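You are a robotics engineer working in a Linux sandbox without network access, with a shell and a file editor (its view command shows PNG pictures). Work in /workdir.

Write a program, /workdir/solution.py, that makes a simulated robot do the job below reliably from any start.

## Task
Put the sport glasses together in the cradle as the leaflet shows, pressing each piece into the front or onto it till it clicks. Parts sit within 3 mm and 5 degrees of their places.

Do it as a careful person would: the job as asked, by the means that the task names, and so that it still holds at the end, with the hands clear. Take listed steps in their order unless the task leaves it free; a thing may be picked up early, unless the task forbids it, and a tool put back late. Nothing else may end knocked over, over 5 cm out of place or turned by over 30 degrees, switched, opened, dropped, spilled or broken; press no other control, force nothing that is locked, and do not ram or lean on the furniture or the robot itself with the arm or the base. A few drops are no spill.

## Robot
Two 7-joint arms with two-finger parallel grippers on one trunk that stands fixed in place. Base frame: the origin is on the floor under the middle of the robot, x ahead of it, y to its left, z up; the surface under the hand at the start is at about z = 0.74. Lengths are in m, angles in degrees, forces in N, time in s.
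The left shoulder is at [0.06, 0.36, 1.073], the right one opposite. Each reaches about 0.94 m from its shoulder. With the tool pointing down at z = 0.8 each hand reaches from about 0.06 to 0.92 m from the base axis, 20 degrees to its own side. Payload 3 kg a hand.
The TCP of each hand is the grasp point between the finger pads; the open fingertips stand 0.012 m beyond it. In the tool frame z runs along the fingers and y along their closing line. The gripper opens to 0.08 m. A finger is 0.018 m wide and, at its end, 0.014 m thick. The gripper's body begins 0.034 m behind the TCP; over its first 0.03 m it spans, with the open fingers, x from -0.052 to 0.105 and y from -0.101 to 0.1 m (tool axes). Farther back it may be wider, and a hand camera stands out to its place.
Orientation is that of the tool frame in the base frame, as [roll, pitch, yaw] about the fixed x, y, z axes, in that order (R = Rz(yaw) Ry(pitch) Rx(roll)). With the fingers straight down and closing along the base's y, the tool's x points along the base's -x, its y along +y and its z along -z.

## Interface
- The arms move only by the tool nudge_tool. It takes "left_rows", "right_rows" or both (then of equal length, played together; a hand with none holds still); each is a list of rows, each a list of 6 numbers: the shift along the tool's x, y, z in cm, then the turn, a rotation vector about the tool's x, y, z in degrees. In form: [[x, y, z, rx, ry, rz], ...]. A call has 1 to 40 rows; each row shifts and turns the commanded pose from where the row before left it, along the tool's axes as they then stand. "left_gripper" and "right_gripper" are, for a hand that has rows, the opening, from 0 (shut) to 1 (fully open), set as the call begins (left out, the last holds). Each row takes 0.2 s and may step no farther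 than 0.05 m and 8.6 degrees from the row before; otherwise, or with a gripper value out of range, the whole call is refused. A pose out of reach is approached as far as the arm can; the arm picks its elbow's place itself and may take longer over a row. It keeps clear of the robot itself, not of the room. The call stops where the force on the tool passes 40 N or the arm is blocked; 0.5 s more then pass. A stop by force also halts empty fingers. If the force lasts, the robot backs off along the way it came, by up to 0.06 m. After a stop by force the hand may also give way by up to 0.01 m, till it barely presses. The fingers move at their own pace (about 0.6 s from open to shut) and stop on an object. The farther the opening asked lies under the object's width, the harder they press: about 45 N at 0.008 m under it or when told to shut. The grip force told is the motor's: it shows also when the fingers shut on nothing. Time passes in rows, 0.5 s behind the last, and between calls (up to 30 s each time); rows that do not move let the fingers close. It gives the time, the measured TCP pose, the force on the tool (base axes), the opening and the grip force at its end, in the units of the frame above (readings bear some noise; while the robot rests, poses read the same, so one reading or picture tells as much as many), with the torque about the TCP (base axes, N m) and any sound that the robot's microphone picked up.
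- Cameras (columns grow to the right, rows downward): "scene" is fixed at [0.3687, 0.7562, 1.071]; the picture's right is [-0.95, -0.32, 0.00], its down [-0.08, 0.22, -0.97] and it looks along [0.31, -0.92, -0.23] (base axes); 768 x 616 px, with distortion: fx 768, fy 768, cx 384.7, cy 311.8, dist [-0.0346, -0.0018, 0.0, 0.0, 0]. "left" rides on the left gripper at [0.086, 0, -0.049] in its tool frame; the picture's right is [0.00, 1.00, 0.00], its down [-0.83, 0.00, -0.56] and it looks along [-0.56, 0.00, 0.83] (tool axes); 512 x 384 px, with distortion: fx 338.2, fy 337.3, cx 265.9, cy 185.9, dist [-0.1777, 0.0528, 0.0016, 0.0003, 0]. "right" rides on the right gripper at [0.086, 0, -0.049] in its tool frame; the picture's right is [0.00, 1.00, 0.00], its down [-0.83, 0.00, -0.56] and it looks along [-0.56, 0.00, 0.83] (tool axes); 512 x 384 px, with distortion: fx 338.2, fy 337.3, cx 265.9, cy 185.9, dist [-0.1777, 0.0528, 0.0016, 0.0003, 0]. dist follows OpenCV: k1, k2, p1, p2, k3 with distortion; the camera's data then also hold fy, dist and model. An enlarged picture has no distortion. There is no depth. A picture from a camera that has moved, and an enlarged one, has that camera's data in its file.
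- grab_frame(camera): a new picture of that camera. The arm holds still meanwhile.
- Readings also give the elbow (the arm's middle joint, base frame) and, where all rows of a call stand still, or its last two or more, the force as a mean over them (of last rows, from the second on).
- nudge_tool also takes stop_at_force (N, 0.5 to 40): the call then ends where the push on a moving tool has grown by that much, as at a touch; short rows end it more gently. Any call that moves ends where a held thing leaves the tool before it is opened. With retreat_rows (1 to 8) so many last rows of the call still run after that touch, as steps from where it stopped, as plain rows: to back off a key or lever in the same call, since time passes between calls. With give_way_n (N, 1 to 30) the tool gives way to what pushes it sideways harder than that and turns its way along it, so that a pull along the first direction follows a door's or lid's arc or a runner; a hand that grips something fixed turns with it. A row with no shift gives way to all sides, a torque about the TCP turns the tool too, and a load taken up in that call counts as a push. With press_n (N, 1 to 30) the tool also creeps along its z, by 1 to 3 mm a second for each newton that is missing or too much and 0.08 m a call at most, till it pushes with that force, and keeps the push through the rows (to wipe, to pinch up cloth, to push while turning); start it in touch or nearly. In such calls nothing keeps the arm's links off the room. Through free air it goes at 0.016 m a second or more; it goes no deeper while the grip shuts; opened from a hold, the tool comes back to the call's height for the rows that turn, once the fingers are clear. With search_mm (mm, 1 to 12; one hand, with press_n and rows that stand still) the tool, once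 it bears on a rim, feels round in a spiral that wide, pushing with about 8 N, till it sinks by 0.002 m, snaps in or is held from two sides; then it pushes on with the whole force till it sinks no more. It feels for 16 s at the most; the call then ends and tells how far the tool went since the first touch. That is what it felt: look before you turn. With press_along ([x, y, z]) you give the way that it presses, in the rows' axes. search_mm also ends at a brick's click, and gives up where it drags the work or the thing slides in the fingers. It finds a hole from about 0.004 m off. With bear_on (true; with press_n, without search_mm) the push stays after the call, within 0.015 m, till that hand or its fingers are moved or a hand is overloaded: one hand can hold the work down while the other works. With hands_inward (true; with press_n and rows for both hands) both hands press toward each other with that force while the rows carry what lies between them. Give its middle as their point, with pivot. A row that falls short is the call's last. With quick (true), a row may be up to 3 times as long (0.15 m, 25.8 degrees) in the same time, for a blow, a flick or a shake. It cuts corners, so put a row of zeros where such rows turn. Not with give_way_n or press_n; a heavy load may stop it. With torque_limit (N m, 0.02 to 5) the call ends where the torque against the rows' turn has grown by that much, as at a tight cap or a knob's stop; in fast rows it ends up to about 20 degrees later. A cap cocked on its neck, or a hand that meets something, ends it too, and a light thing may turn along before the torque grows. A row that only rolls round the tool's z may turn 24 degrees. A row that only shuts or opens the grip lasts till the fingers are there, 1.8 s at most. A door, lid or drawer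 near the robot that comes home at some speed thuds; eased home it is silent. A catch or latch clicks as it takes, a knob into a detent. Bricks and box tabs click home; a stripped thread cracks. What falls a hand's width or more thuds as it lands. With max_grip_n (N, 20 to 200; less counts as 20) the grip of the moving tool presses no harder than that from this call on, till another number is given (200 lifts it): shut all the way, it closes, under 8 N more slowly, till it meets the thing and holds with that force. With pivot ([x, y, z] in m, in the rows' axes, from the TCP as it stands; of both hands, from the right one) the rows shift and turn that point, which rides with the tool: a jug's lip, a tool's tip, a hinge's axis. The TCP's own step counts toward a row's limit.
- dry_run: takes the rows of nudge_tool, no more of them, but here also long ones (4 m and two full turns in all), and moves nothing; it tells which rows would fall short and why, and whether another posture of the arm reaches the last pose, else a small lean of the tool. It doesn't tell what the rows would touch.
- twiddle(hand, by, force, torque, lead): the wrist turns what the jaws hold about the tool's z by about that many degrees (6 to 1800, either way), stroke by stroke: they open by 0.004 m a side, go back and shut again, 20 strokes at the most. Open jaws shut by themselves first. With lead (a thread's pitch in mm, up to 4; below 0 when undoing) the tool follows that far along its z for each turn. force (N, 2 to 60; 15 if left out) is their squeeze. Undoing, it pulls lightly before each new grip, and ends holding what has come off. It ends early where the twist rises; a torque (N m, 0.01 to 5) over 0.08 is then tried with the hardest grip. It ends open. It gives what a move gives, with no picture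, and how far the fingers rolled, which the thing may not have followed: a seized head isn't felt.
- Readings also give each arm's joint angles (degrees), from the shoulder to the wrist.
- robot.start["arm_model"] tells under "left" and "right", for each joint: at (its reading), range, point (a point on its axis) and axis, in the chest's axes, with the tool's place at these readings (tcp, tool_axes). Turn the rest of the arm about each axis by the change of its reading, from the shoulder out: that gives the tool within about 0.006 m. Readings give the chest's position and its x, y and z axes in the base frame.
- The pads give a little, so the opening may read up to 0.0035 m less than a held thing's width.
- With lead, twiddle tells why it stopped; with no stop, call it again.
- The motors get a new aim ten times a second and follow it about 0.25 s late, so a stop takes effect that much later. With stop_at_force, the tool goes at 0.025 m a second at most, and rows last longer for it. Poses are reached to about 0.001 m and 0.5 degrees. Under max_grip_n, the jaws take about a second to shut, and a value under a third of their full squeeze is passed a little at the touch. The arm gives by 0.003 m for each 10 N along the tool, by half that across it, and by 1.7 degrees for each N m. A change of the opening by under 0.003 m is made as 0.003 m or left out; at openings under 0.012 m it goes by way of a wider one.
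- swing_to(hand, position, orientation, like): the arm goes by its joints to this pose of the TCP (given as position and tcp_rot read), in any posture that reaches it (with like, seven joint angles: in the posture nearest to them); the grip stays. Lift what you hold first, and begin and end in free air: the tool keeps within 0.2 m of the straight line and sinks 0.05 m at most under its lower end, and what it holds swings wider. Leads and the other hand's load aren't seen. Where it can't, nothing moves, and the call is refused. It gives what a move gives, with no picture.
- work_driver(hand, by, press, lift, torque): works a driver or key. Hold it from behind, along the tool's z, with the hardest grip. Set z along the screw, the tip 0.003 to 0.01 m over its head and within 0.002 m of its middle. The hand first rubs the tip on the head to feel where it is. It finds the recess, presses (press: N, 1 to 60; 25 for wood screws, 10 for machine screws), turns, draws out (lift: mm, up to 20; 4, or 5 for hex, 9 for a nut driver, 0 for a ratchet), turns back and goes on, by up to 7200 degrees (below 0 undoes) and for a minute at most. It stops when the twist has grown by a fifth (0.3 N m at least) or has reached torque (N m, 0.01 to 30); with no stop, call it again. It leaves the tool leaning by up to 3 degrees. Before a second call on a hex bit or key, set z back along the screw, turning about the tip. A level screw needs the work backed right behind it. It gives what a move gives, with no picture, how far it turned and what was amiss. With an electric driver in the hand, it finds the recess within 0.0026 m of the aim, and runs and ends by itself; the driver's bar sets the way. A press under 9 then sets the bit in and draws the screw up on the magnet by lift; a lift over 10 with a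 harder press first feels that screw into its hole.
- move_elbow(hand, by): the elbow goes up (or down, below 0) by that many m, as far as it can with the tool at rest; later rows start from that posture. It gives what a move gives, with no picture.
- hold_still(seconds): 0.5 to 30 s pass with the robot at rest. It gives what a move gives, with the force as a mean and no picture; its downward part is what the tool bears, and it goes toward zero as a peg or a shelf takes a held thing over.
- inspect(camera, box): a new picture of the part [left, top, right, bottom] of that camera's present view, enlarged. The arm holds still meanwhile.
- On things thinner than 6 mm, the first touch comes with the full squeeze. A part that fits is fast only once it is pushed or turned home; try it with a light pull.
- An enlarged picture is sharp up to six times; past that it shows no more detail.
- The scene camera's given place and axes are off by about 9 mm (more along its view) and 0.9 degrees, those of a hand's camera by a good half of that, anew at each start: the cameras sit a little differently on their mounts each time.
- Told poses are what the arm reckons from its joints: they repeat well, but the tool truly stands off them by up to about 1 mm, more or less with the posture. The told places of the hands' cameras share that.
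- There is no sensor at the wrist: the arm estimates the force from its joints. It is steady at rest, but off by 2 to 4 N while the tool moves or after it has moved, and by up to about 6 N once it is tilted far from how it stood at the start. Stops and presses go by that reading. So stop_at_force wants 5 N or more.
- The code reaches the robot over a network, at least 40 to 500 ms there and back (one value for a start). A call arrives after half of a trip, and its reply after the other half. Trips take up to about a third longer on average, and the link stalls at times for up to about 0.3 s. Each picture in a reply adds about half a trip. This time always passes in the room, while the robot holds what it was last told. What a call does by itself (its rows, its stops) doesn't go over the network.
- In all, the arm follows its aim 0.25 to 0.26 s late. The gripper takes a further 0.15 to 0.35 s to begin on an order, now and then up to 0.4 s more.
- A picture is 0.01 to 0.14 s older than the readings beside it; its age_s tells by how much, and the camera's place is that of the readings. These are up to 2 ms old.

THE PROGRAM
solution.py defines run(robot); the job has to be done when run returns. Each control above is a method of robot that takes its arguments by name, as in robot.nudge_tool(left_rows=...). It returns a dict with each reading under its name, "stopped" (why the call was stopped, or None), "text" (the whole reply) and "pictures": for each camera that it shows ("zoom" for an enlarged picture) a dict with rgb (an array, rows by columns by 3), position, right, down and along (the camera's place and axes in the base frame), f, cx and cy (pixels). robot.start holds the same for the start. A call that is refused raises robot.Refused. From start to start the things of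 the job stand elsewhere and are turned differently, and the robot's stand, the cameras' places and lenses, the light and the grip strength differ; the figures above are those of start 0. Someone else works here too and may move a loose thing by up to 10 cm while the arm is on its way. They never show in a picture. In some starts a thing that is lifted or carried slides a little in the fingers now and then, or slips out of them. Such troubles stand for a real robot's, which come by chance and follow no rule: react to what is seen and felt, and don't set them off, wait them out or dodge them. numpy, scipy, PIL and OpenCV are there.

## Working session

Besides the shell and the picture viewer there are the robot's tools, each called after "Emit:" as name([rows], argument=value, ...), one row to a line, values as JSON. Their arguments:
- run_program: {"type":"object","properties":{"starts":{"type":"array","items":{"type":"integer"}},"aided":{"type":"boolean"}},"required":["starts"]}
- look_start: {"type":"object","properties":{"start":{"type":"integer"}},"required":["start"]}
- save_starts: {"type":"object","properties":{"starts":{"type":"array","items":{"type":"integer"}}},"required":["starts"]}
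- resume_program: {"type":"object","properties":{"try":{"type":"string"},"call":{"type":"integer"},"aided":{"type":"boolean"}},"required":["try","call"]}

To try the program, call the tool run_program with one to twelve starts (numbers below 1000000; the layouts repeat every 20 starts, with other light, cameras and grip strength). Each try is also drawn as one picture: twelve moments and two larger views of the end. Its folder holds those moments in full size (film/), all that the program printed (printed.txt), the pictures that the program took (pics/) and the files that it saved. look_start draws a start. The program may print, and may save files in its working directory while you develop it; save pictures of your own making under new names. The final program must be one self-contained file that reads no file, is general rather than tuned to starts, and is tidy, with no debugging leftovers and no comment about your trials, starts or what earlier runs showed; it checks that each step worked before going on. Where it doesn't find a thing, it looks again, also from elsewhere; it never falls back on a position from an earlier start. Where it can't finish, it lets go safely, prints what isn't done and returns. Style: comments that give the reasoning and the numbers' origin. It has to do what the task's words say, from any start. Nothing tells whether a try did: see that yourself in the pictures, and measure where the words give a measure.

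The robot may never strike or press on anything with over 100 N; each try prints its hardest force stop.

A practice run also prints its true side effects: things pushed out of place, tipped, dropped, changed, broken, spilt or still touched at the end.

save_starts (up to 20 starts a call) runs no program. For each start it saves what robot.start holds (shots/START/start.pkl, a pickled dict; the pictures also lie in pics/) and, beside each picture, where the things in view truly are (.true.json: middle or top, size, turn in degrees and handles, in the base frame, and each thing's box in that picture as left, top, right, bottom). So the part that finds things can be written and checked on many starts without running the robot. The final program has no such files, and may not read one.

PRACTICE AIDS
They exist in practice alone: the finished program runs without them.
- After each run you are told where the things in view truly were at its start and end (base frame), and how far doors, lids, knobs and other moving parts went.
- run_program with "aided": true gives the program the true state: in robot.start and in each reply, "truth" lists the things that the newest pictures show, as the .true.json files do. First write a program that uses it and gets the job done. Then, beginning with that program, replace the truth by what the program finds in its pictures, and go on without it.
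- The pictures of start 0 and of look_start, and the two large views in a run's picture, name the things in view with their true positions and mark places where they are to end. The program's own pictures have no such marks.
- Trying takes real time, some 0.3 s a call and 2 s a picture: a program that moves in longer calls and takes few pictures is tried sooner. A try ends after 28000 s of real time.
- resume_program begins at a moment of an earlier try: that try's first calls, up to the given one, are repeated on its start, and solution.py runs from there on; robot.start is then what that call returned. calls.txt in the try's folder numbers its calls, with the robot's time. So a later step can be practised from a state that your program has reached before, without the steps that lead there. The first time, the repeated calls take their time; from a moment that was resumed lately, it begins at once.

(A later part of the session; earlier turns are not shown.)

```bash
cd /workdir/dev; cat mods; cat build.sh; wc -l *.py; cat core.py
```

```text
core room arm kit parts bench plan job
#!/bin/bash
# build.sh extra... : modules + dbg + extras -> solution.py
cd /workdir; (for m in $(cat dev/mods) dbg "$@"; do cat dev/$m.py; done) > solution.py; python3 -m py_compile solution.py
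   237 arm.py
    42 base.py
   252 bench.py
    20 bias.py
    31 cal2.py
    49 cal_off.py
   341 core.py
   263 core_old.py
   103 dbg.py
    13 e1.py
    43 e10.py
    33 e2.py
    43 e3.py
    38 e4.py
    33 e5.py
    46 e6.py
    40 e7.py
    22 e8.py
    32 e9.py
    22 g1.py
    18 g2.py
    17 g3.py
    25 g4.py
    15 g5.py
    16 g6.py
    20 g7.py
    11 g8.py
    16 handpic.py
    17 holdtest.py
    17 holetest.py
    16 ins.py
   238 job.py
    96 kit.py
    10 mont.py
    80 off.py
   137 parts.py
   163 plan.py
    23 rect0.py
    16 reshare.py
    46 room.py
     9 show.py
    49 simplan.py
    35 smoke.py
     4 sub.py
    13 t.py
     7 t_off.py
    10 tb.py
  2827 total
import copy
import heapq
import itertools
import math
from collections import namedtuple

import cv2
import numpy as np
from scipy.linalg import block_diag
from scipy.spatial.transform import Rotation


# ---------------------------------------------------------------- geometry
# Lengths are in mm and angles in degrees; a pose is a 4 x 4 matrix.

def shift(x=0.0, y=0.0, z=0.0):
    T = np.eye(4)
    T[:3, 3] = x, y, z
    return T


def turn(x=0.0, y=0.0, z=0.0):
    """The turn by a rotation vector."""
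    T = np.eye(4)
    T[:3, :3] = cv2.Rodrigues(np.radians([float(x), float(y), float(z)]))[0]
    return T


def pose_of(position, axes):
    T = shift(*position)
    T[:3, :3] = axes[:3, :3]
    return T


def small(six):
    """A pose from three shifts and three turns."""
    return pose_of(six[:3], turn(*six[3:6]))


def inv(T):
    return pose_of(-T[:3, :3].T @ T[:3, 3], T[:3, :3].T)


def apply(T, points):
    return np.asarray(points, float) @ T[:3, :3].T + T[:3, 3]


def rotvec(T):
    return Rotation.from_matrix(T[:3, :3]).as_rotvec(degrees=True)


def gap(A, B):
    """How far two poses are apart: (mm, degrees)."""
    D = inv(A) @ B
    return np.linalg.norm(D[:3, 3]), np.linalg.norm(rotvec(D))


def raised(T, height):
    return shift(z=height) @ T


def unit(vectors):
    return vectors / (np.linalg.norm(vectors, axis=-1, keepdims=True) + 1e-12)


def heading(direction):
    return np.degrees(np.arctan2(direction[1], direction[0]))


AROUND = np.array([(0, 0, 0)] + [turn(z=yaw)[:3, 0] for yaw in range(0, 360, 60)])     # a point and six round it


def rectangle(x0, x1, y0, y1, z):
    return np.array([[x0, y0, z], [x1, y0, z], [x1, y1, z], [x0, y1, z]], float)


def block(x0, x1, y0, y1, z0, z1):
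    return np.vstack([rectangle(x0, x1, y0, y1, z0), rectangle(x0, x1, y0, y1, z1)])


def rounded_block(size, radius):
    """Corners of a block round its middle, with the edges along z rounded."""
    a, b, c = np.array(size) / 2
    arc = np.radians(np.linspace(0, 90, 7))
    quarter = np.c_[a - radius + radius * np.cos(arc), b - radius + radius * np.sin(arc), c + 0 * arc]
    return np.vstack([quarter * signs for signs in itertools.product((1, -1), repeat=3)])


# ---------------------------------------------------------------- pictures

class View:
    """A picture, with the pose of the tool that took it and the camera's mount on that tool."""

    def __init__(self, picture, tool, mount, white=1.0):
        self.rgb = (picture["rgb"] / white).astype(np.float32)
        self.tool = tool
        self.pose = tool @ mount
        self.focus = np.array([picture["f"], picture.get("fy", picture["f"])], float)
        self.centre = np.array([picture["cx"], picture["cy"]], float)
        self.dist = picture.get("dist")
        self.hidden = np.zeros(self.rgb.shape[:2], np.uint8)
        self.maps = {}

    def project(self, points, pose=None):
        p = apply(inv(self.pose if pose is None else pose), points)
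        xy = p[..., :2] / np.maximum(p[..., 2:], 1.0)
        if self.dist is not None:
            k1, k2, p1, p2, k3 = self.dist
            x, y = xy[..., 0], xy[..., 1]
            r2 = x * x + y * y
            radial = 1 + r2 * (k1 + r2 * (k2 + r2 * k3))
            xy = np.stack([x * radial + 2 * p1 * x * y + p2 * (r2 + 2 * x * x),
                           y * radial + p1 * (r2 + 2 * y * y) + 2 * p2 * x * y], -1)
        return xy * self.focus + self.centre

    def rays(self, pixels):
        """The directions in which pixels of an enlarged picture look."""
        xy = (np.asarray(pixels) - self.centre) / self.focus
        return unit(np.insert(xy, 2, 1, axis=-1)) @ self.pose[:3, :3].T

    def on_level(self, pixels, z):
        """Where they meet a level."""
        rays = self.rays(pixels)
        return self.pose[:3, 3] + rays * (z - self.pose[2, 3]) / np.minimum(rays[..., 2:], -0.01)

    def scale(self, point):
        """Pixels to the mm at a point."""
        return self.focus[0] / apply(inv(self.pose), point)[2]

    def map(self, feature):
        if feature not in self.maps:
            self.maps[feature] = feature(cv2.GaussianBlur(self.rgb, (0, 0), 0.8)).astype(np.float32)
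        return self.maps[feature]

    def hide(self, corners, margin=4):
        """Rule out what lies behind a convex body, such as a finger."""
        hull = cv2.convexHull(np.clip(self.project(corners), -2e4, 2e4).astype(np.int32))
        cv2.fillConvexPoly(self.hidden, hull, 1)
        cv2.polylines(self.hidden, [hull], True, 1, 2 * int(margin) + 1)

    def shows(self, pixels):
        return sample(self.hidden, pixels, outside=1) == 0


def sample(image, pixels, outside=0):
    flat = np.clip(pixels, -2e4, 2e4).astype(np.float32).reshape(len(pixels), -1, 2)
    values = cv2.remap(image, flat, None, cv2.INTER_LINEAR, borderValue=outside)
    return values.reshape(pixels.shape[:-1] + image.shape[2:])


def silhouette(view, T, corners):
    """The loop of a convex body's corners that forms its outline in a view."""
    pixels = view.project(apply(T, corners)).astype(np.float32)
    return corners[cv2.convexHull(pixels, returnPoints=False).ravel()]


def find_edges(view, T, loop, feature, reach, least):
    """Look across a closed loop of the model, up to `reach` pixels either way, for where the
    feature falls outward most steeply. Gives the loop's points, their outward normals in the
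    picture, the pixels found and whether the fall there is at least `least`."""
    ends = np.vstack([loop, loop[:1]])
    pixels = view.project(apply(T, ends))
    steps = np.diff(pixels, axis=0)
    length = np.linalg.norm(steps, axis=1) + 1e-9
    start = np.r_[0, np.cumsum(length)]
    at = np.linspace(0, start[-1], int(np.clip(start[-1] / 4, 8, 500)), endpoint=False) + 1e-6
    side = np.searchsorted(start, at) - 1
    points = ends[side] + (ends[side + 1] - ends[side]) * ((at - start[side]) / length[side])[:, None]
    along = steps[side] / length[side, None]
    clockwise = np.sign(np.sum(pixels[:-1, 0] * pixels[1:, 1] - pixels[1:, 0] * pixels[:-1, 1]))
    normals = clockwise * np.c_[along[:, 1], -along[:, 0]]
    middle = view.project(apply(T, points))

    offsets = np.arange(-np.ceil(reach) - 5, np.ceil(reach) + 5.1, 0.5)
    line = middle[:, None] + normals[:, None] * offsets[:, None]
    profile = np.mean([sample(view.map(feature), line + along[:, None] * k) for k in (-1.5, 0, 1.5)], 0)
    shown = view.shows(line)
    fall = np.where(shown[:, :-6] & shown[:, 6:], profile[:, :-6] - profile[:, 6:], 0)
    # Smooth shading falls beside the spot too, and an edge doesn't.
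    fall = fall[:, 6:-6] - np.minimum(fall[:, :-12], fall[:, 12:]).clip(0)
    offsets = offsets[9:-9]
    best = 1 + np.argmax((fall * (1 - 0.4 * (offsets / offsets[-1]) ** 2))[:, 1:-1], axis=1)
    rows = np.arange(len(best))
    before, peak, after = fall[rows, best - 1], fall[rows, best], fall[rows, best + 1]
    fine = np.clip(0.5 * (after - before) / np.maximum(2 * peak - before - after, 1e-6), -1, 1)
    found = middle + normals * (offsets[best] + 0.5 * fine)[:, None]
    keep = shown[:, len(offsets) // 2 + 3:len(offsets) // 2 + 16].all(1)
    return points[keep], normals[keep], found[keep], peak[keep] >= least


class Outline:
    """The outline of a model made of convex solids, each given by its corners. The feature is
    higher inside it than outside, by at least `least`."""

    def __init__(self, solids, feature, least, weight=1.0, only=None):
        self.solids, self.feature, self.least, self.weight, self.only = solids, feature, least, weight, only

    def mask(self, view, T):
        mask = np.zeros_like(view.hidden)
        for solid in self.solids:
            pixels = np.clip(view.project(apply(T, silhouette(view, T, solid))), -2e4, 2e4)
            cv2.fillConvexPoly(mask, np.round(pixels * 16).astype(np.int32), 1, shift=4)
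        return mask

    def edges(self, view, T, reach):
        found = [find_edges(view, T, silhouette(view, T, solid), self.feature, reach, self.least)
                 for solid in self.solids]
        points, normals, pixels, strong = (np.concatenate(column) for column in zip(*found))
        keep = self.only(points) if self.only else np.ones(len(points), bool)
        if len(self.solids) > 1 and len(points):
            keep &= sample(self.mask(view, T), view.project(apply(T, points)) + 2.5 * normals) == 0
        return points[keep], normals[keep], pixels[keep], strong[keep]


def fit(views, outlines, T, spread, reach, pivot=None, slack=1.0, mount=None, mount_spread=()):
    """Move a model till its outlines lie on the edges in the views. `spread` tells how far off
    the pose may be along and about the pivot's axes, `reach` how many mm to look for the edges at
    first. With `mount`, the camera's mount is fitted as well; else all views but the last may
    shift by `slack`, the arm's stated error. Gives the pose, the share of the outline that lies
    on an edge, and the mount."""
    spreads = np.r_[spread, np.full(3 * len(views) - 3, slack) if mount is None else mount_spread]
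    x = np.zeros(len(spreads))
    pivot = shift(*T[:3, 3]) if pivot is None else pivot
    rest = inv(pivot) @ T

    def unpack(x):
        x = x * spreads
        if mount is None:
            cameras = [shift(*by) @ view.pose for view, by in zip(views, np.r_[x[6:], 0, 0, 0].reshape(-1, 3))]
        else:
            cameras = [view.tool @ mount @ small(x[6:]) for view in views]
        return pivot @ small(x[:6]) @ rest, cameras

    def as_seen(x):
        """Where the model has to be for each view, if the view keeps its told pose."""
        pose, cameras = unpack(x)
        return {view: view.pose @ inv(camera) @ pose for view, camera in zip(views, cameras)}

    def misses(x):
        poses = as_seen(x)
        return np.concatenate([np.sum((view.project(apply(poses[view], points)) - pixels) * normals, axis=1)
                               for view, _, points, normals, pixels, _ in seen])

    scale = max(view.scale(T[:3, 3]) for view in views)
    fine = max(1.5, 0.3 * scale)        # what the pictures and the models are good for, in pixels
    for radius in [*np.geomspace(max(reach * scale, 2 * fine), 2 * fine, 5), 2 * fine]:
        seen = [(view, outline.weight, *outline.edges(view, pose, radius))
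                for view, pose in as_seen(x).items() for outline in outlines]
        weights = np.concatenate([s[1] * s[5] for s in seen])
        if np.count_nonzero(weights) < 10:
            return T, 0.0, mount
        for width in np.maximum(radius / np.array([2, 4, 6]), fine):
            miss = misses(x)
            slope = np.column_stack([(misses(x + 1e-3 * e) - miss) * 1e3 for e in np.eye(len(x))])
            # Cauchy weights drop stray edges; neighbouring samples err alike, so each counts less than one.
            w = weights / (1 + (miss / width) ** 2) ** 2 * 0.5 / width ** 2
            x = x - np.linalg.solve(slope.T @ (slope * w[:, None]) + np.eye(len(x)), slope.T @ (w * miss) + x)
    met = (1.5 - np.abs(misses(x)) / fine).clip(0, 1) * (weights > 0)
    normals = np.concatenate([s[3] for s in seen])
    # A few samples at the end of a long thing tell as much as the many along its sides.
    rare = np.sum(normals @ np.linalg.inv(normals.T @ normals + np.eye(2)) * normals, axis=1)
    share = np.average(met, weights=rare + rare.mean())
    return unpack(x)[0], share, None if mount is None else mount @ small((x * spreads)[6:])


# Features: all but the last two are ratios, so they bear shadows and any exposure.

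def coolness(c):
    """Low on wood, yellow and red; about zero on grey, black and white; high on blue."""
    return (c[..., 2] - c[..., 0]) / (c.sum(-1) + 20)


def warmth(c):
    return -coolness(c)


def redness(c):
    return (c[..., 0] - 1.6 * c[..., 1] + 0.6 * c[..., 2]) / (c.sum(-1) + 20)


def yellowness(c):
    return (np.minimum(c[..., 0], c[..., 1]) - c[..., 2]) / (c.sum(-1) + 20)


def brightness(c):
    return np.sqrt(c.mean(-1) / 255)


def darkness(c):
    return -np.log(c.max(-1) + 25)


def whiteness(c):
    return 0.1 * np.log(c.mean(-1) + 10) - np.abs(coolness(c))


def blobs(view, colour, smooth):
    """The patches of a colour that are over `smooth` pixels thick, as contours."""
    mask = (view.map(colour.test) > 0) & (view.hidden == 0)
    kernel = cv2.getStructuringElement(cv2.MORPH_ELLIPSE, (int(smooth) | 1,) * 2)
    mask = cv2.morphologyEx(cv2.medianBlur(mask.astype(np.uint8), 3), cv2.MORPH_OPEN, kernel)
    return [c[:, 0].astype(np.float32) for c in cv2.findContours(mask, cv2.RETR_EXTERNAL, cv2.CHAIN_APPROX_NONE)[0]]


def is_white(c):
    return (np.abs(coolness(c)) < 0.05) & (c.min(-1) > 0.5 * np.median(c.min(-1)))


def is_black(c):
    return (np.abs(coolness(c) - 0.03) < 0.07) & (c.max(-1) < 0.6 * np.median(c.max(-1)))


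Colour = namedtuple("Colour", "test feature least")
WHITE = Colour(is_white, whiteness, 0.012)
BLACK = Colour(is_black, darkness, 0.1)
YELLOW = Colour(lambda c: yellowness(c) > 0.18, yellowness, 0.03)
RED = Colour(lambda c: redness(c) > 0.15, redness, 0.05)
BLUE = Colour(lambda c: coolness(c) > 0.21, coolness, 0.04)


def guesses(views, patches, corners, attitudes, count):
    """The poses, among some attitudes, in which a body best fills its patches of colour. Each
    tangent of a patch spans a plane with the camera, and the body touches all these planes."""
    around = np.radians(np.arange(0, 360, 15))
    outward = np.c_[np.cos(around), np.sin(around)]
    planes, levels, shifts = [], [], []
    for view, patch in zip(views, patches):
        touch = patch[np.argmax(patch @ outward.T, axis=0)]
        normals = unit(np.cross(view.rays(touch), view.rays(touch + outward[:, ::-1] * (1, -1))))
        trust = np.where(normals[:, 2:] > -0.2, 1, 0.2)     # shadow and tint blur the lower side
        planes += list(normals * trust)
        levels += list(normals * trust @ view.pose[:3, 3])
        shifts.append(outward * trust)
    levels = levels - np.array([(plane @ attitudes @ corners.T).max(1) for plane in planes]).T
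    places = levels @ np.linalg.pinv(planes).T
    miss, free = levels - places @ np.transpose(planes), block_diag(*shifts)     # a mere shift of a view doesn't count
    cost = np.sqrt(np.abs(miss - miss @ free @ np.linalg.pinv(free)) + 0.1).mean(1)
    for _ in range(count):
        best = np.argmin(cost)
        yield pose_of(places[best], attitudes[best])
        cost[np.abs(np.sum(attitudes * attitudes[best], axis=1)).min(1) > np.cos(np.radians(15))] = np.inf
```

```bash
cd /workdir/dev; cat room.py arm.py kit.py
```

```text
# ---------------------------------------------------------------- keeping clear
# Things and hands are stacks of boxes. A box is the matrix that maps the cube -1..1 onto it.

def box(x0, x1, y0, y1, z0, z1):
    half = np.abs([x1 - x0, y1 - y0, z1 - z0]) / 2
    return shift((x0 + x1) / 2, (y0 + y1) / 2, (z0 + z1) / 2) @ np.diag([*half, 1.0])


def mirrored(boxes, axis=0):
    flip = np.eye(4)
    flip[axis, axis] = -1
    return [*boxes, *(flip @ np.array(boxes))]


def clearance(mine, others, shifts=np.zeros((1, 3)), enough=10.0):
    """The least gap between two stacks of boxes, for each of some shifts of the first.
    Two boxes are apart if they are so along a normal of a face or of two edges."""
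    A, B = np.asarray(mine), np.asarray(others)
    normals = unit(B[:, :3, :3].swapaxes(1, 2))
    rough = (np.abs(np.einsum("bki,abi->abk", normals, A[:, None, :3, 3] - B[None, :, :3, 3]))
             - np.abs(normals[None] @ A[:, None, :3, :3]).sum(-1) - np.linalg.norm(B[:, :3, :3], axis=1))
    a, b = np.nonzero(rough.max(-1) < enough + np.linalg.norm(shifts, axis=1).max())
    if not len(a):
        return np.full(len(shifts), enough)
    A, B, theirs = A[a], B[b], normals[b]
    own = unit(A[:, :3, :3].swapaxes(1, 2))
    crossed = np.cross(own[:, :, None], theirs[:, None]).reshape(-1, 9, 3) + 1e-6 * theirs[:, :1]
    normals = np.concatenate([own, theirs, unit(crossed)], axis=1)
    extent = np.abs(normals @ A[:, :3, :3]).sum(-1) + np.abs(normals @ B[:, :3, :3]).sum(-1)
    apart = np.abs(normals @ ((A[:, :3, 3] - B[:, :3, 3])[:, :, None] + shifts.T)) - extent[:, :, None]
    return np.minimum(apart.max(1).min(0), enough)


# The hand in tool axes, as measured by touch and in pictures, with 2 to 3 mm of air added: its body in three
# steps, the box behind it, the camera in two steps, the camera's rod, the flange and its handle.
HAND = [box(-23, 23, -105, 105, -50, -32), box(-29, 29, -105, 105, -70, -45), box(-35, 35, -105, 105, -103, -65),
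        box(-55.5, -20, -24, 24, -90, -44), box(69, 101, -18, 18, -85, -47.5), box(90, 111, -18, 18, -88, -56),
        box(20, 80, -10, 10, -112, -60), box(-47, 47, -47, 47, -170, -100), box(-42, 42, -105, 105, -145, -100)]


def fingers(opening):
    inner = opening / 2
    return mirrored([box(-FINGER, FINGER, inner, inner + 15.5, -6, TIP),
                     box(-12, 12, inner + 7, inner + 29, -36, -6)], axis=1)


# ---------------------------------------------------------------- the arms

class Trouble(Exception):
    """A step did not work."""


class Lost(Exception):
    """The job can't be finished."""


TIP = 12.2          # the fingertips beyond the TCP
FINGER = 9.0        # half a finger's width
SLANT = 52.0        # the most that the hand may lean: at 53 degrees its body meets a level top
UPRIGHT = pose_of((0, 0, 0), np.array([[0, -1, 0], [-1, 0, 0], [0, 0, -1.0]]))


def attitude(yaw=0.0, tilt=0.0, lean=0.0):
    """The tool's axes. With all zero the fingers point down and close along x, and the camera is
    on the robot's side. Tilt turns about the closing line, raising the camera."""
    return turn(z=yaw) @ UPRIGHT @ turn(x=lean) @ turn(y=tilt)


def angles_of(T):
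    """Yaw, tilt and lean of a tool pose."""
    spin, lean, tilt = Rotation.from_matrix((UPRIGHT.T @ T)[:3, :3]).as_euler("ZXY", degrees=True)
    return np.array([-spin, tilt, lean])


def slant(T):
    return np.degrees(np.arccos(np.clip(-T[2, 2], -1, 1)))


class Arm:
    """One arm with its camera. Its poses are in the kit's frame, as this arm has measured it."""

    def __init__(self, robot, side, readings):
        self.robot, self.side, self.readings = robot, side, readings
        self.sign = 1 if side == "left" else -1
        # Until the board is found: the stated table height, straight ahead of the robot.
        self.kit = shift(600, 0, 749) @ turn(z=-90)
        self.aim = self.pose()
        self.rests = 1
        self.clicks = 0
        self.opening = self.width()
        told = robot.start["pictures"][side]
        axes = Rotation.from_matrix(np.column_stack([told["right"], told["down"], told["along"]])).as_matrix()
        self.mount = inv(self.kit @ self.aim) @ pose_of(np.asarray(told["position"]) * 1000, axes)
        self.lens = dict(told)
        self.white = 1.0
        chest = np.array(readings["chest position"])
        self.base = 1000 * (chest + robot.start["arm_model"][side]["point"][0])

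    # -- readings

    def pose(self):
        axes = Rotation.from_euler("xyz", self.readings[self.side + "_tcp_rot"], degrees=True).as_matrix()
        return inv(self.kit) @ pose_of(np.array(self.readings[self.side + "_position"]) * 1000, axes)

    def width(self):
        return self.readings[self.side + "_width"] * 1000

    def force(self):
        return self.kit[:3, :3].T @ self.readings[self.side + "_wrist_force"]

    def rebase(self, kit):
        """Take `kit`, given in the present frame, as the new frame."""
        self.kit = self.kit @ kit
        self.aim = inv(kit) @ self.aim

    # -- reach

    def shoulder(self):
        return apply(inv(self.kit), self.base)

    def facing(self, point):
        """The yaw at which the camera is on the shoulder's side of a point."""
        return heading(np.asarray(point)[:2] - self.shoulder()[:2]) - 90

    def twist(self, T):
        """About how far the last joint is from the middle of its range (-209 to 119 degrees)."""
        return (angles_of(T)[0] - self.facing(T[:3, 3]) + 45 * self.sign + 180) % 360 - 180

    def wrist(self, T):
        """The posture with the elbow up: the pose of the last link, how far the wrist joint is from the
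        shoulder, and by how many degrees the tool misses the directions in which the wrist flips (along
        the forearm, or bent back from it). From the arm's model: the wrist joint lies 207 mm behind the
        TCP and 88 mm beside it; the upper arm is 327 mm long, the forearm 393, its axis 12 degrees steeper."""
        shoulder, along = self.shoulder(), T[:3, 2]
        link = T[:3, 3] - 207 * along
        forearm = (link - shoulder) * (1, 1, 0)
        for _ in range(3):
            beside = unit(along * (forearm @ along) - forearm)
            x, y, z = link + 88 * beside - shoulder
            level = math.hypot(x, y)
            stretch = math.hypot(level, z)
            dip = math.acos(min((393 ** 2 + stretch ** 2 - 327 ** 2) / (786 * stretch), 1)) - math.atan2(z, level) + 0.21
            forearm = np.array([x, y, -level * math.tan(dip)]) * math.cos(dip) / level
        aside = (along[1] * x - along[0] * y) / level
        bent = -along[2] * math.cos(dip) - (along[0] * x + along[1] * y) / level * math.sin(dip)
        margin = math.hypot(aside, bent) if bent > 0 else abs(aside) + 0.4 * bent
        return pose_of(link, np.column_stack([beside, np.cross(along, beside), along])), stretch, math.degrees(margin)

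    def strain(self, T):
        """A rough cost of a pose, infinite if it is clearly out of reach."""
        _, stretch, margin = self.wrist(T)
        twist = self.twist(T)
        if not 260 < stretch < 717 or abs(twist) > 150 or margin < 12:
            return np.inf
        return ((max(stretch - 650, 0) / 40) ** 2 + (twist / 150) ** 4 + ((twist - 45 * self.sign) / 200) ** 2
                + (slant(T) / 70) ** 2 + (slant(T) / 60) ** 6 + (20 / margin) ** 4)

    def boxes(self, T, opening, load=()):
        return [*(T @ np.array([*fingers(opening), *HAND, *load])), self.wrist(T)[0] @ box(-55, 135, -70, 70, -60, 55)]

    def reaches(self, *goals, alone=False):
        """Whether the arm can go through some poses; if `alone`, once the other has made room."""
        poses = [T for A, B in zip((self.aim,) + goals, goals) for T in self.line(A, B, 400, 45)]
        try:
            reply = self.robot.dry_run(**{self.side + "_rows": self.rows(self.aim, poses)})
        except self.robot.Refused:
            return False
        return all(alone and "other arm" in why for key, why in reply.items() if "fall short" in key)

    def unflip(self):
        """If the wrist has flipped, go up as far as it allows and swing back to the usual posture."""
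        joints = self.readings[self.side + "_joint angles"]
        if joints[5] < 0 or abs(joints[4]) > 150:
            high = pose_of((*self.aim[:2, 3], 350), attitude(self.facing(self.aim[:3, 3])))
            self.play(self.line(self.aim, pose_of(high[:3, 3], self.aim)))
            T = self.kit @ high
            self.readings.update(self.robot.swing_to(
                hand=self.side, position=(T[:3, 3] / 1000).tolist(), like=[joints[0], 0, 0, 125, 0, 55, 0],
                orientation=Rotation.from_matrix(T[:3, :3]).as_euler("xyz", degrees=True).tolist()))
            self.aim, self.rests = self.pose(), 0

    def line(self, A, B, step=45.0, angle=8.0):
        """Poses from A to B, turning the way round that the last joint allows."""
        ends = [np.r_[T[:3, 3], self.twist(T) + self.facing(T[:3, 3]) - 45 * self.sign, angles_of(T)[1:]]
                for T in (A, B)]
        change = ends[1] - ends[0]
        turned = np.linalg.norm(change[3:]) + 0.3 * min(abs(change[3]), abs(change[4]))
        count = int(max(np.linalg.norm(change[:3]) / step, turned / angle)) + 1
        return [pose_of(q[:3], attitude(*q[3:])) for q in np.linspace(*ends, count + 1)[1:]]

    @staticmethod
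    def rows(start, poses):
        steps = [inv(A) @ B for A, B in zip([start] + poses, poses)]
        return [[float(v) for v in np.r_[D[:3, 3] / 10, rotvec(D)]] for D in steps]

    # -- moves

    def play(self, poses, opening=None, **options):
        """Go through the poses, and keep track of the pose that the robot then aims at."""
        if opening is not None:
            self.opening = opening
            options[self.side + "_gripper"] = float(opening / 80)
        for first in range(0, len(poses), 40):
            batch = poses[first:first + 40]
            reply = self.robot.nudge_tool(**{self.side + "_rows": self.rows(self.aim, batch)}, **options)
            self.readings.update(reply)
            self.clicks += any(sound in str(reply.get("heard")) for sound in ("snap", "click"))
            if reply["stopped"] or "press_n" in options:
                self.aim, self.rests = self.pose(), 0
                break
            self.aim = batch[-1]
        return reply

    def move(self, *goals, opening=None, step=45.0):
        """Go through free air by straight lines."""
        poses = [T for A, B in zip((self.aim,) + goals, goals) for T in self.line(A, B, step)]
        reply = self.play(poses, opening)
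        if reply["stopped"]:
            raise Trouble("the %s arm was stopped: %s" % (self.side, reply["stopped"]))
        # The aim itself can't be read: it is the mean of where the tool comes to rest about it.
        self.rests += 1
        miss = inv(self.aim) @ self.pose()
        self.aim = self.aim @ small(np.r_[miss[:3, 3], rotvec(miss)] / min(self.rests, 5))

    def creep(self, goal, stops, point=(0, 0, TIP)):
        """Go by stops toward a goal. Friction leaves the tool some 0.5 mm off its aim, so make up at
        each for how far a point of the tool has missed the last. Gives the aim that meets the goal."""
        fix = np.eye(4)
        for T in stops:
            self.move(fix @ T, step=max(gap(self.aim, T)[0] / 3, 1))
            now = self.pose()
            righted = pose_of((0, 0, 0), T @ inv(now)) if T is stops[0] else np.eye(4)
            fix = shift(*apply(T, point) - apply(righted @ now, point)) @ righted @ self.aim @ inv(T)
        return fix @ goal

    def touch(self, goal, force=5.0):
        """Go slowly toward a goal till the push has grown by a force. Gives what is left of the way."""
        start = self.aim
        way = unit(goal[:3, 3] - start[:3, 3])
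        if self.play(self.line(start, goal, 0.8), stop_at_force=float(force))["stopped"]:
            # The robot now aims at the point of the line to which the tool has come.
            self.aim = shift(*way * (way @ (self.pose()[:3, 3] - start[:3, 3]))) @ start
        return way @ (goal[:3, 3] - self.aim[:3, 3])

    def jaws(self, opening, **options):
        """Open or shut, and wait till the fingers stand."""
        self.play([self.aim] * 4, opening, **options)
        for _ in range(4):
            before = self.width()
            self.play([self.aim])
            if abs(self.width() - before) < 0.3:
                break

    # -- pictures

    def viewpoint(self, point, distance, yaw=0.0, tilt=0.0):
        """The tool's pose that has a point in the middle of the picture."""
        axes = attitude(yaw, tilt)
        return pose_of(np.asarray(point) - apply(axes @ self.mount, (0, 0, distance)), axes)

    def picture(self, points=None, margin=4.0):
        """A whole picture, or one enlarged round the points."""
        tool = self.pose()
        if points is None:
            picture = self.robot.grab_frame(camera=self.side)["pictures"][self.side]
        else:
            whole = View(self.lens, tool, self.mount)
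            size = np.array(whole.rgb.shape[1::-1])
            pixels = whole.project(points)
            low, high = pixels.min(0), pixels.max(0)
            span = high - low + 2 * margin * whole.scale(np.mean(points, axis=0))
            half = size * np.clip(np.max(span / size), 1 / 6, 0.98) / 2     # sharp up to six times
            middle = np.clip((low + high) / 2, half, size - half)
            box = [int(round(v)) for v in np.r_[middle - half, middle + half]]
            picture = self.robot.inspect(camera=self.side, box=box)["pictures"]["zoom"]
        view = View(picture, tool, self.mount, self.white)
        for side in (1, -1):
            inner = self.width() / 2
            view.hide(apply(tool, block(-FINGER, FINGER, inner, inner + 15, -7, TIP) * (1, side, 1)))
            view.hide(apply(tool, block(-11, 11, inner + 8, inner + 28, -36, -5) * (1, side, 1)))
        return view


# ---------------------------------------------------------------- finding the kit

BOARD = (-265, 265, -195, 145)
TABLE, SLAB = -9.0, 14.0
CRADLE = [Outline([rectangle(-94.7, 94.7, -44.7, 44.7, 12)], coolness, 0.03, weight=0.1),
          Outline([rectangle(-85, 85, -35, 39, SLAB)], brightness, 0.05)]


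def from_above(view, x, y, z):
    """The view redrawn on the level z over the grid x by y, and where it shows anything."""
    grid = np.stack([*np.meshgrid(x, y), np.full((len(y), len(x)), float(z))], -1)
    pixels = view.project(grid)
    return sample(view.rgb, pixels), view.shows(pixels)


def find_board(view):
    """Match a colour sketch of the board (wood on blue, with the grey cradle) to a view."""
    cell = 3.0
    grid = np.arange(-600, 600, cell)
    rgb, shown = from_above(view, grid, grid, 6)
    seen = np.clip(coolness(rgb), -0.15, 0.05)
    seen = np.where(shown, seen - seen[shown].mean(), 0).astype(np.float32)
    near = np.arange(-360, 360.1, cell)
    best = (-np.inf, None)
    for yaw in np.arange(-30, 30.1, 1.5):
        x, y = np.moveaxis(np.stack(np.meshgrid(near, near), -1) @ turn(z=yaw)[:2, :2], -1, 0)

        def inside(x0, x1, y0, y1, rim=0):
            return (x > x0 - rim) & (x < x1 + rim) & (y > y0 - rim) & (y < y1 + rim)

        cradle = (-95, 95, -45, 45)
        sketch = (1.0 * inside(*BOARD, 20) - 2.0 * inside(*BOARD) + 1.0 * inside(*BOARD, -20)
                  + 6.0 * inside(*cradle) - 3.0 * inside(*cradle, 25))
        _, score, _, at = cv2.minMaxLoc(cv2.matchTemplate(seen, sketch.astype(np.float32), cv2.TM_CCORR))
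        if score > best[0]:
            best = score, shift(grid[at[0]] + 360, grid[at[1]] + 360) @ turn(z=yaw)
    return best[1]


def locate_kit(arm):
    """Find the board from high up, trying several places."""
    for x, y in ((-80, -170), (-200, -120), (60, -120), (-80, -260), (-80, -30)):
        arm.move(pose_of((x, y, 320), attitude()), opening=80)
        view = arm.picture()
        kit, share, _ = fit([view], CRADLE[:1], find_board(view), (10, 10, 0.01, 0.01, 0.01, 3), 12)
        if share > 0.6:
            return kit
    raise Trouble("the cradle was not found")


def calibrate(arm):
    """Look at the cradle from several sides: only the true mount of the camera makes the views agree.
    They tell little of its height, so that is felt."""
    ahead = arm.facing((0, 0))
    views = []
    for yaw, tilt, distance in ((0, -20, 230), (45, -8, 230), (10, 12, 220), (-45, -8, 230), (-90, 0, 230),
                                (-65, -20, 260), (25, -20, 260)):
        arm.move(arm.viewpoint((0, 0, SLAB), distance, ahead + arm.sign * yaw, tilt), opening=80)
        views.append(arm.picture(block(-95, 95, -45, 45, 0, SLAB), 12))
        if len(views) >= 5:
            kit, share, mount = fit(views, CRADLE[:1], np.eye(4), (15, 15, 8, 0.1, 0.1, 2), 16,
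                                    mount=arm.mount, mount_spread=(8, 8, 8, 1, 1, 1))
            if share > 0.6:
                break
    else:
        raise Trouble("the %s camera could not be calibrated" % arm.side)
    kit, _, mount = fit(views, CRADLE, kit, (3, 3, 3, 0.1, 0.1, 1), 2, mount=mount, mount_spread=(3, 3, 3, 1, 1, 1))

    on_slab = kit @ pose_of((-40 * arm.sign, 0, SLAB + TIP), attitude())
    arm.move(raised(on_slab, 60), opening=0)
    for _ in range(3):
        arm.move(raised(on_slab, 8), step=20)
        arm.touch(raised(on_slab, -9))
        rise = arm.pose()[2, 3] - on_slab[2, 3]
        if abs(rise) < 4:
            break
    else:
        raise Trouble("the cradle was not felt where it was seen")
    kit, _, arm.mount = fit(views, CRADLE, raised(kit, rise), (1, 1, 0, 0.1, 0.1, 1), 2,
                            mount=raised(mount, -rise), mount_spread=(1, 1, 1, 1, 1, 1))
    # Last, make it agree with the fingers: their pads stand out black against the slab, 19 by 15.4 mm.
    arm.move(raised(on_slab, 10))
    pads = block(FINGER, FINGER, -9.5, 9.5, -5.7, 9.7)
    view = arm.picture(apply(arm.pose(), pads))
    view.hidden[:] = 0
    outline = Outline([pads], darkness, 0.1, only=lambda p: p[:, 2] > -4)
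    tool, share, _ = fit([view], [outline], view.tool, (1, 1, 0, 0, 0, 0), 2.5)
    if share > 0.5:
        arm.mount = inv(tool) @ view.pose
    arm.move(raised(on_slab, 180), opening=80)
    slab = apply(kit, [rectangle(-x, x, 0, 22, SLAB) for x in range(5, 60, 5)])
    white = np.median([sample(view.rgb, view.project(slab, view.tool @ arm.mount)) for view in views], (0, 1, 2))
    arm.white = white / white.mean()
    arm.rebase(kit)
```

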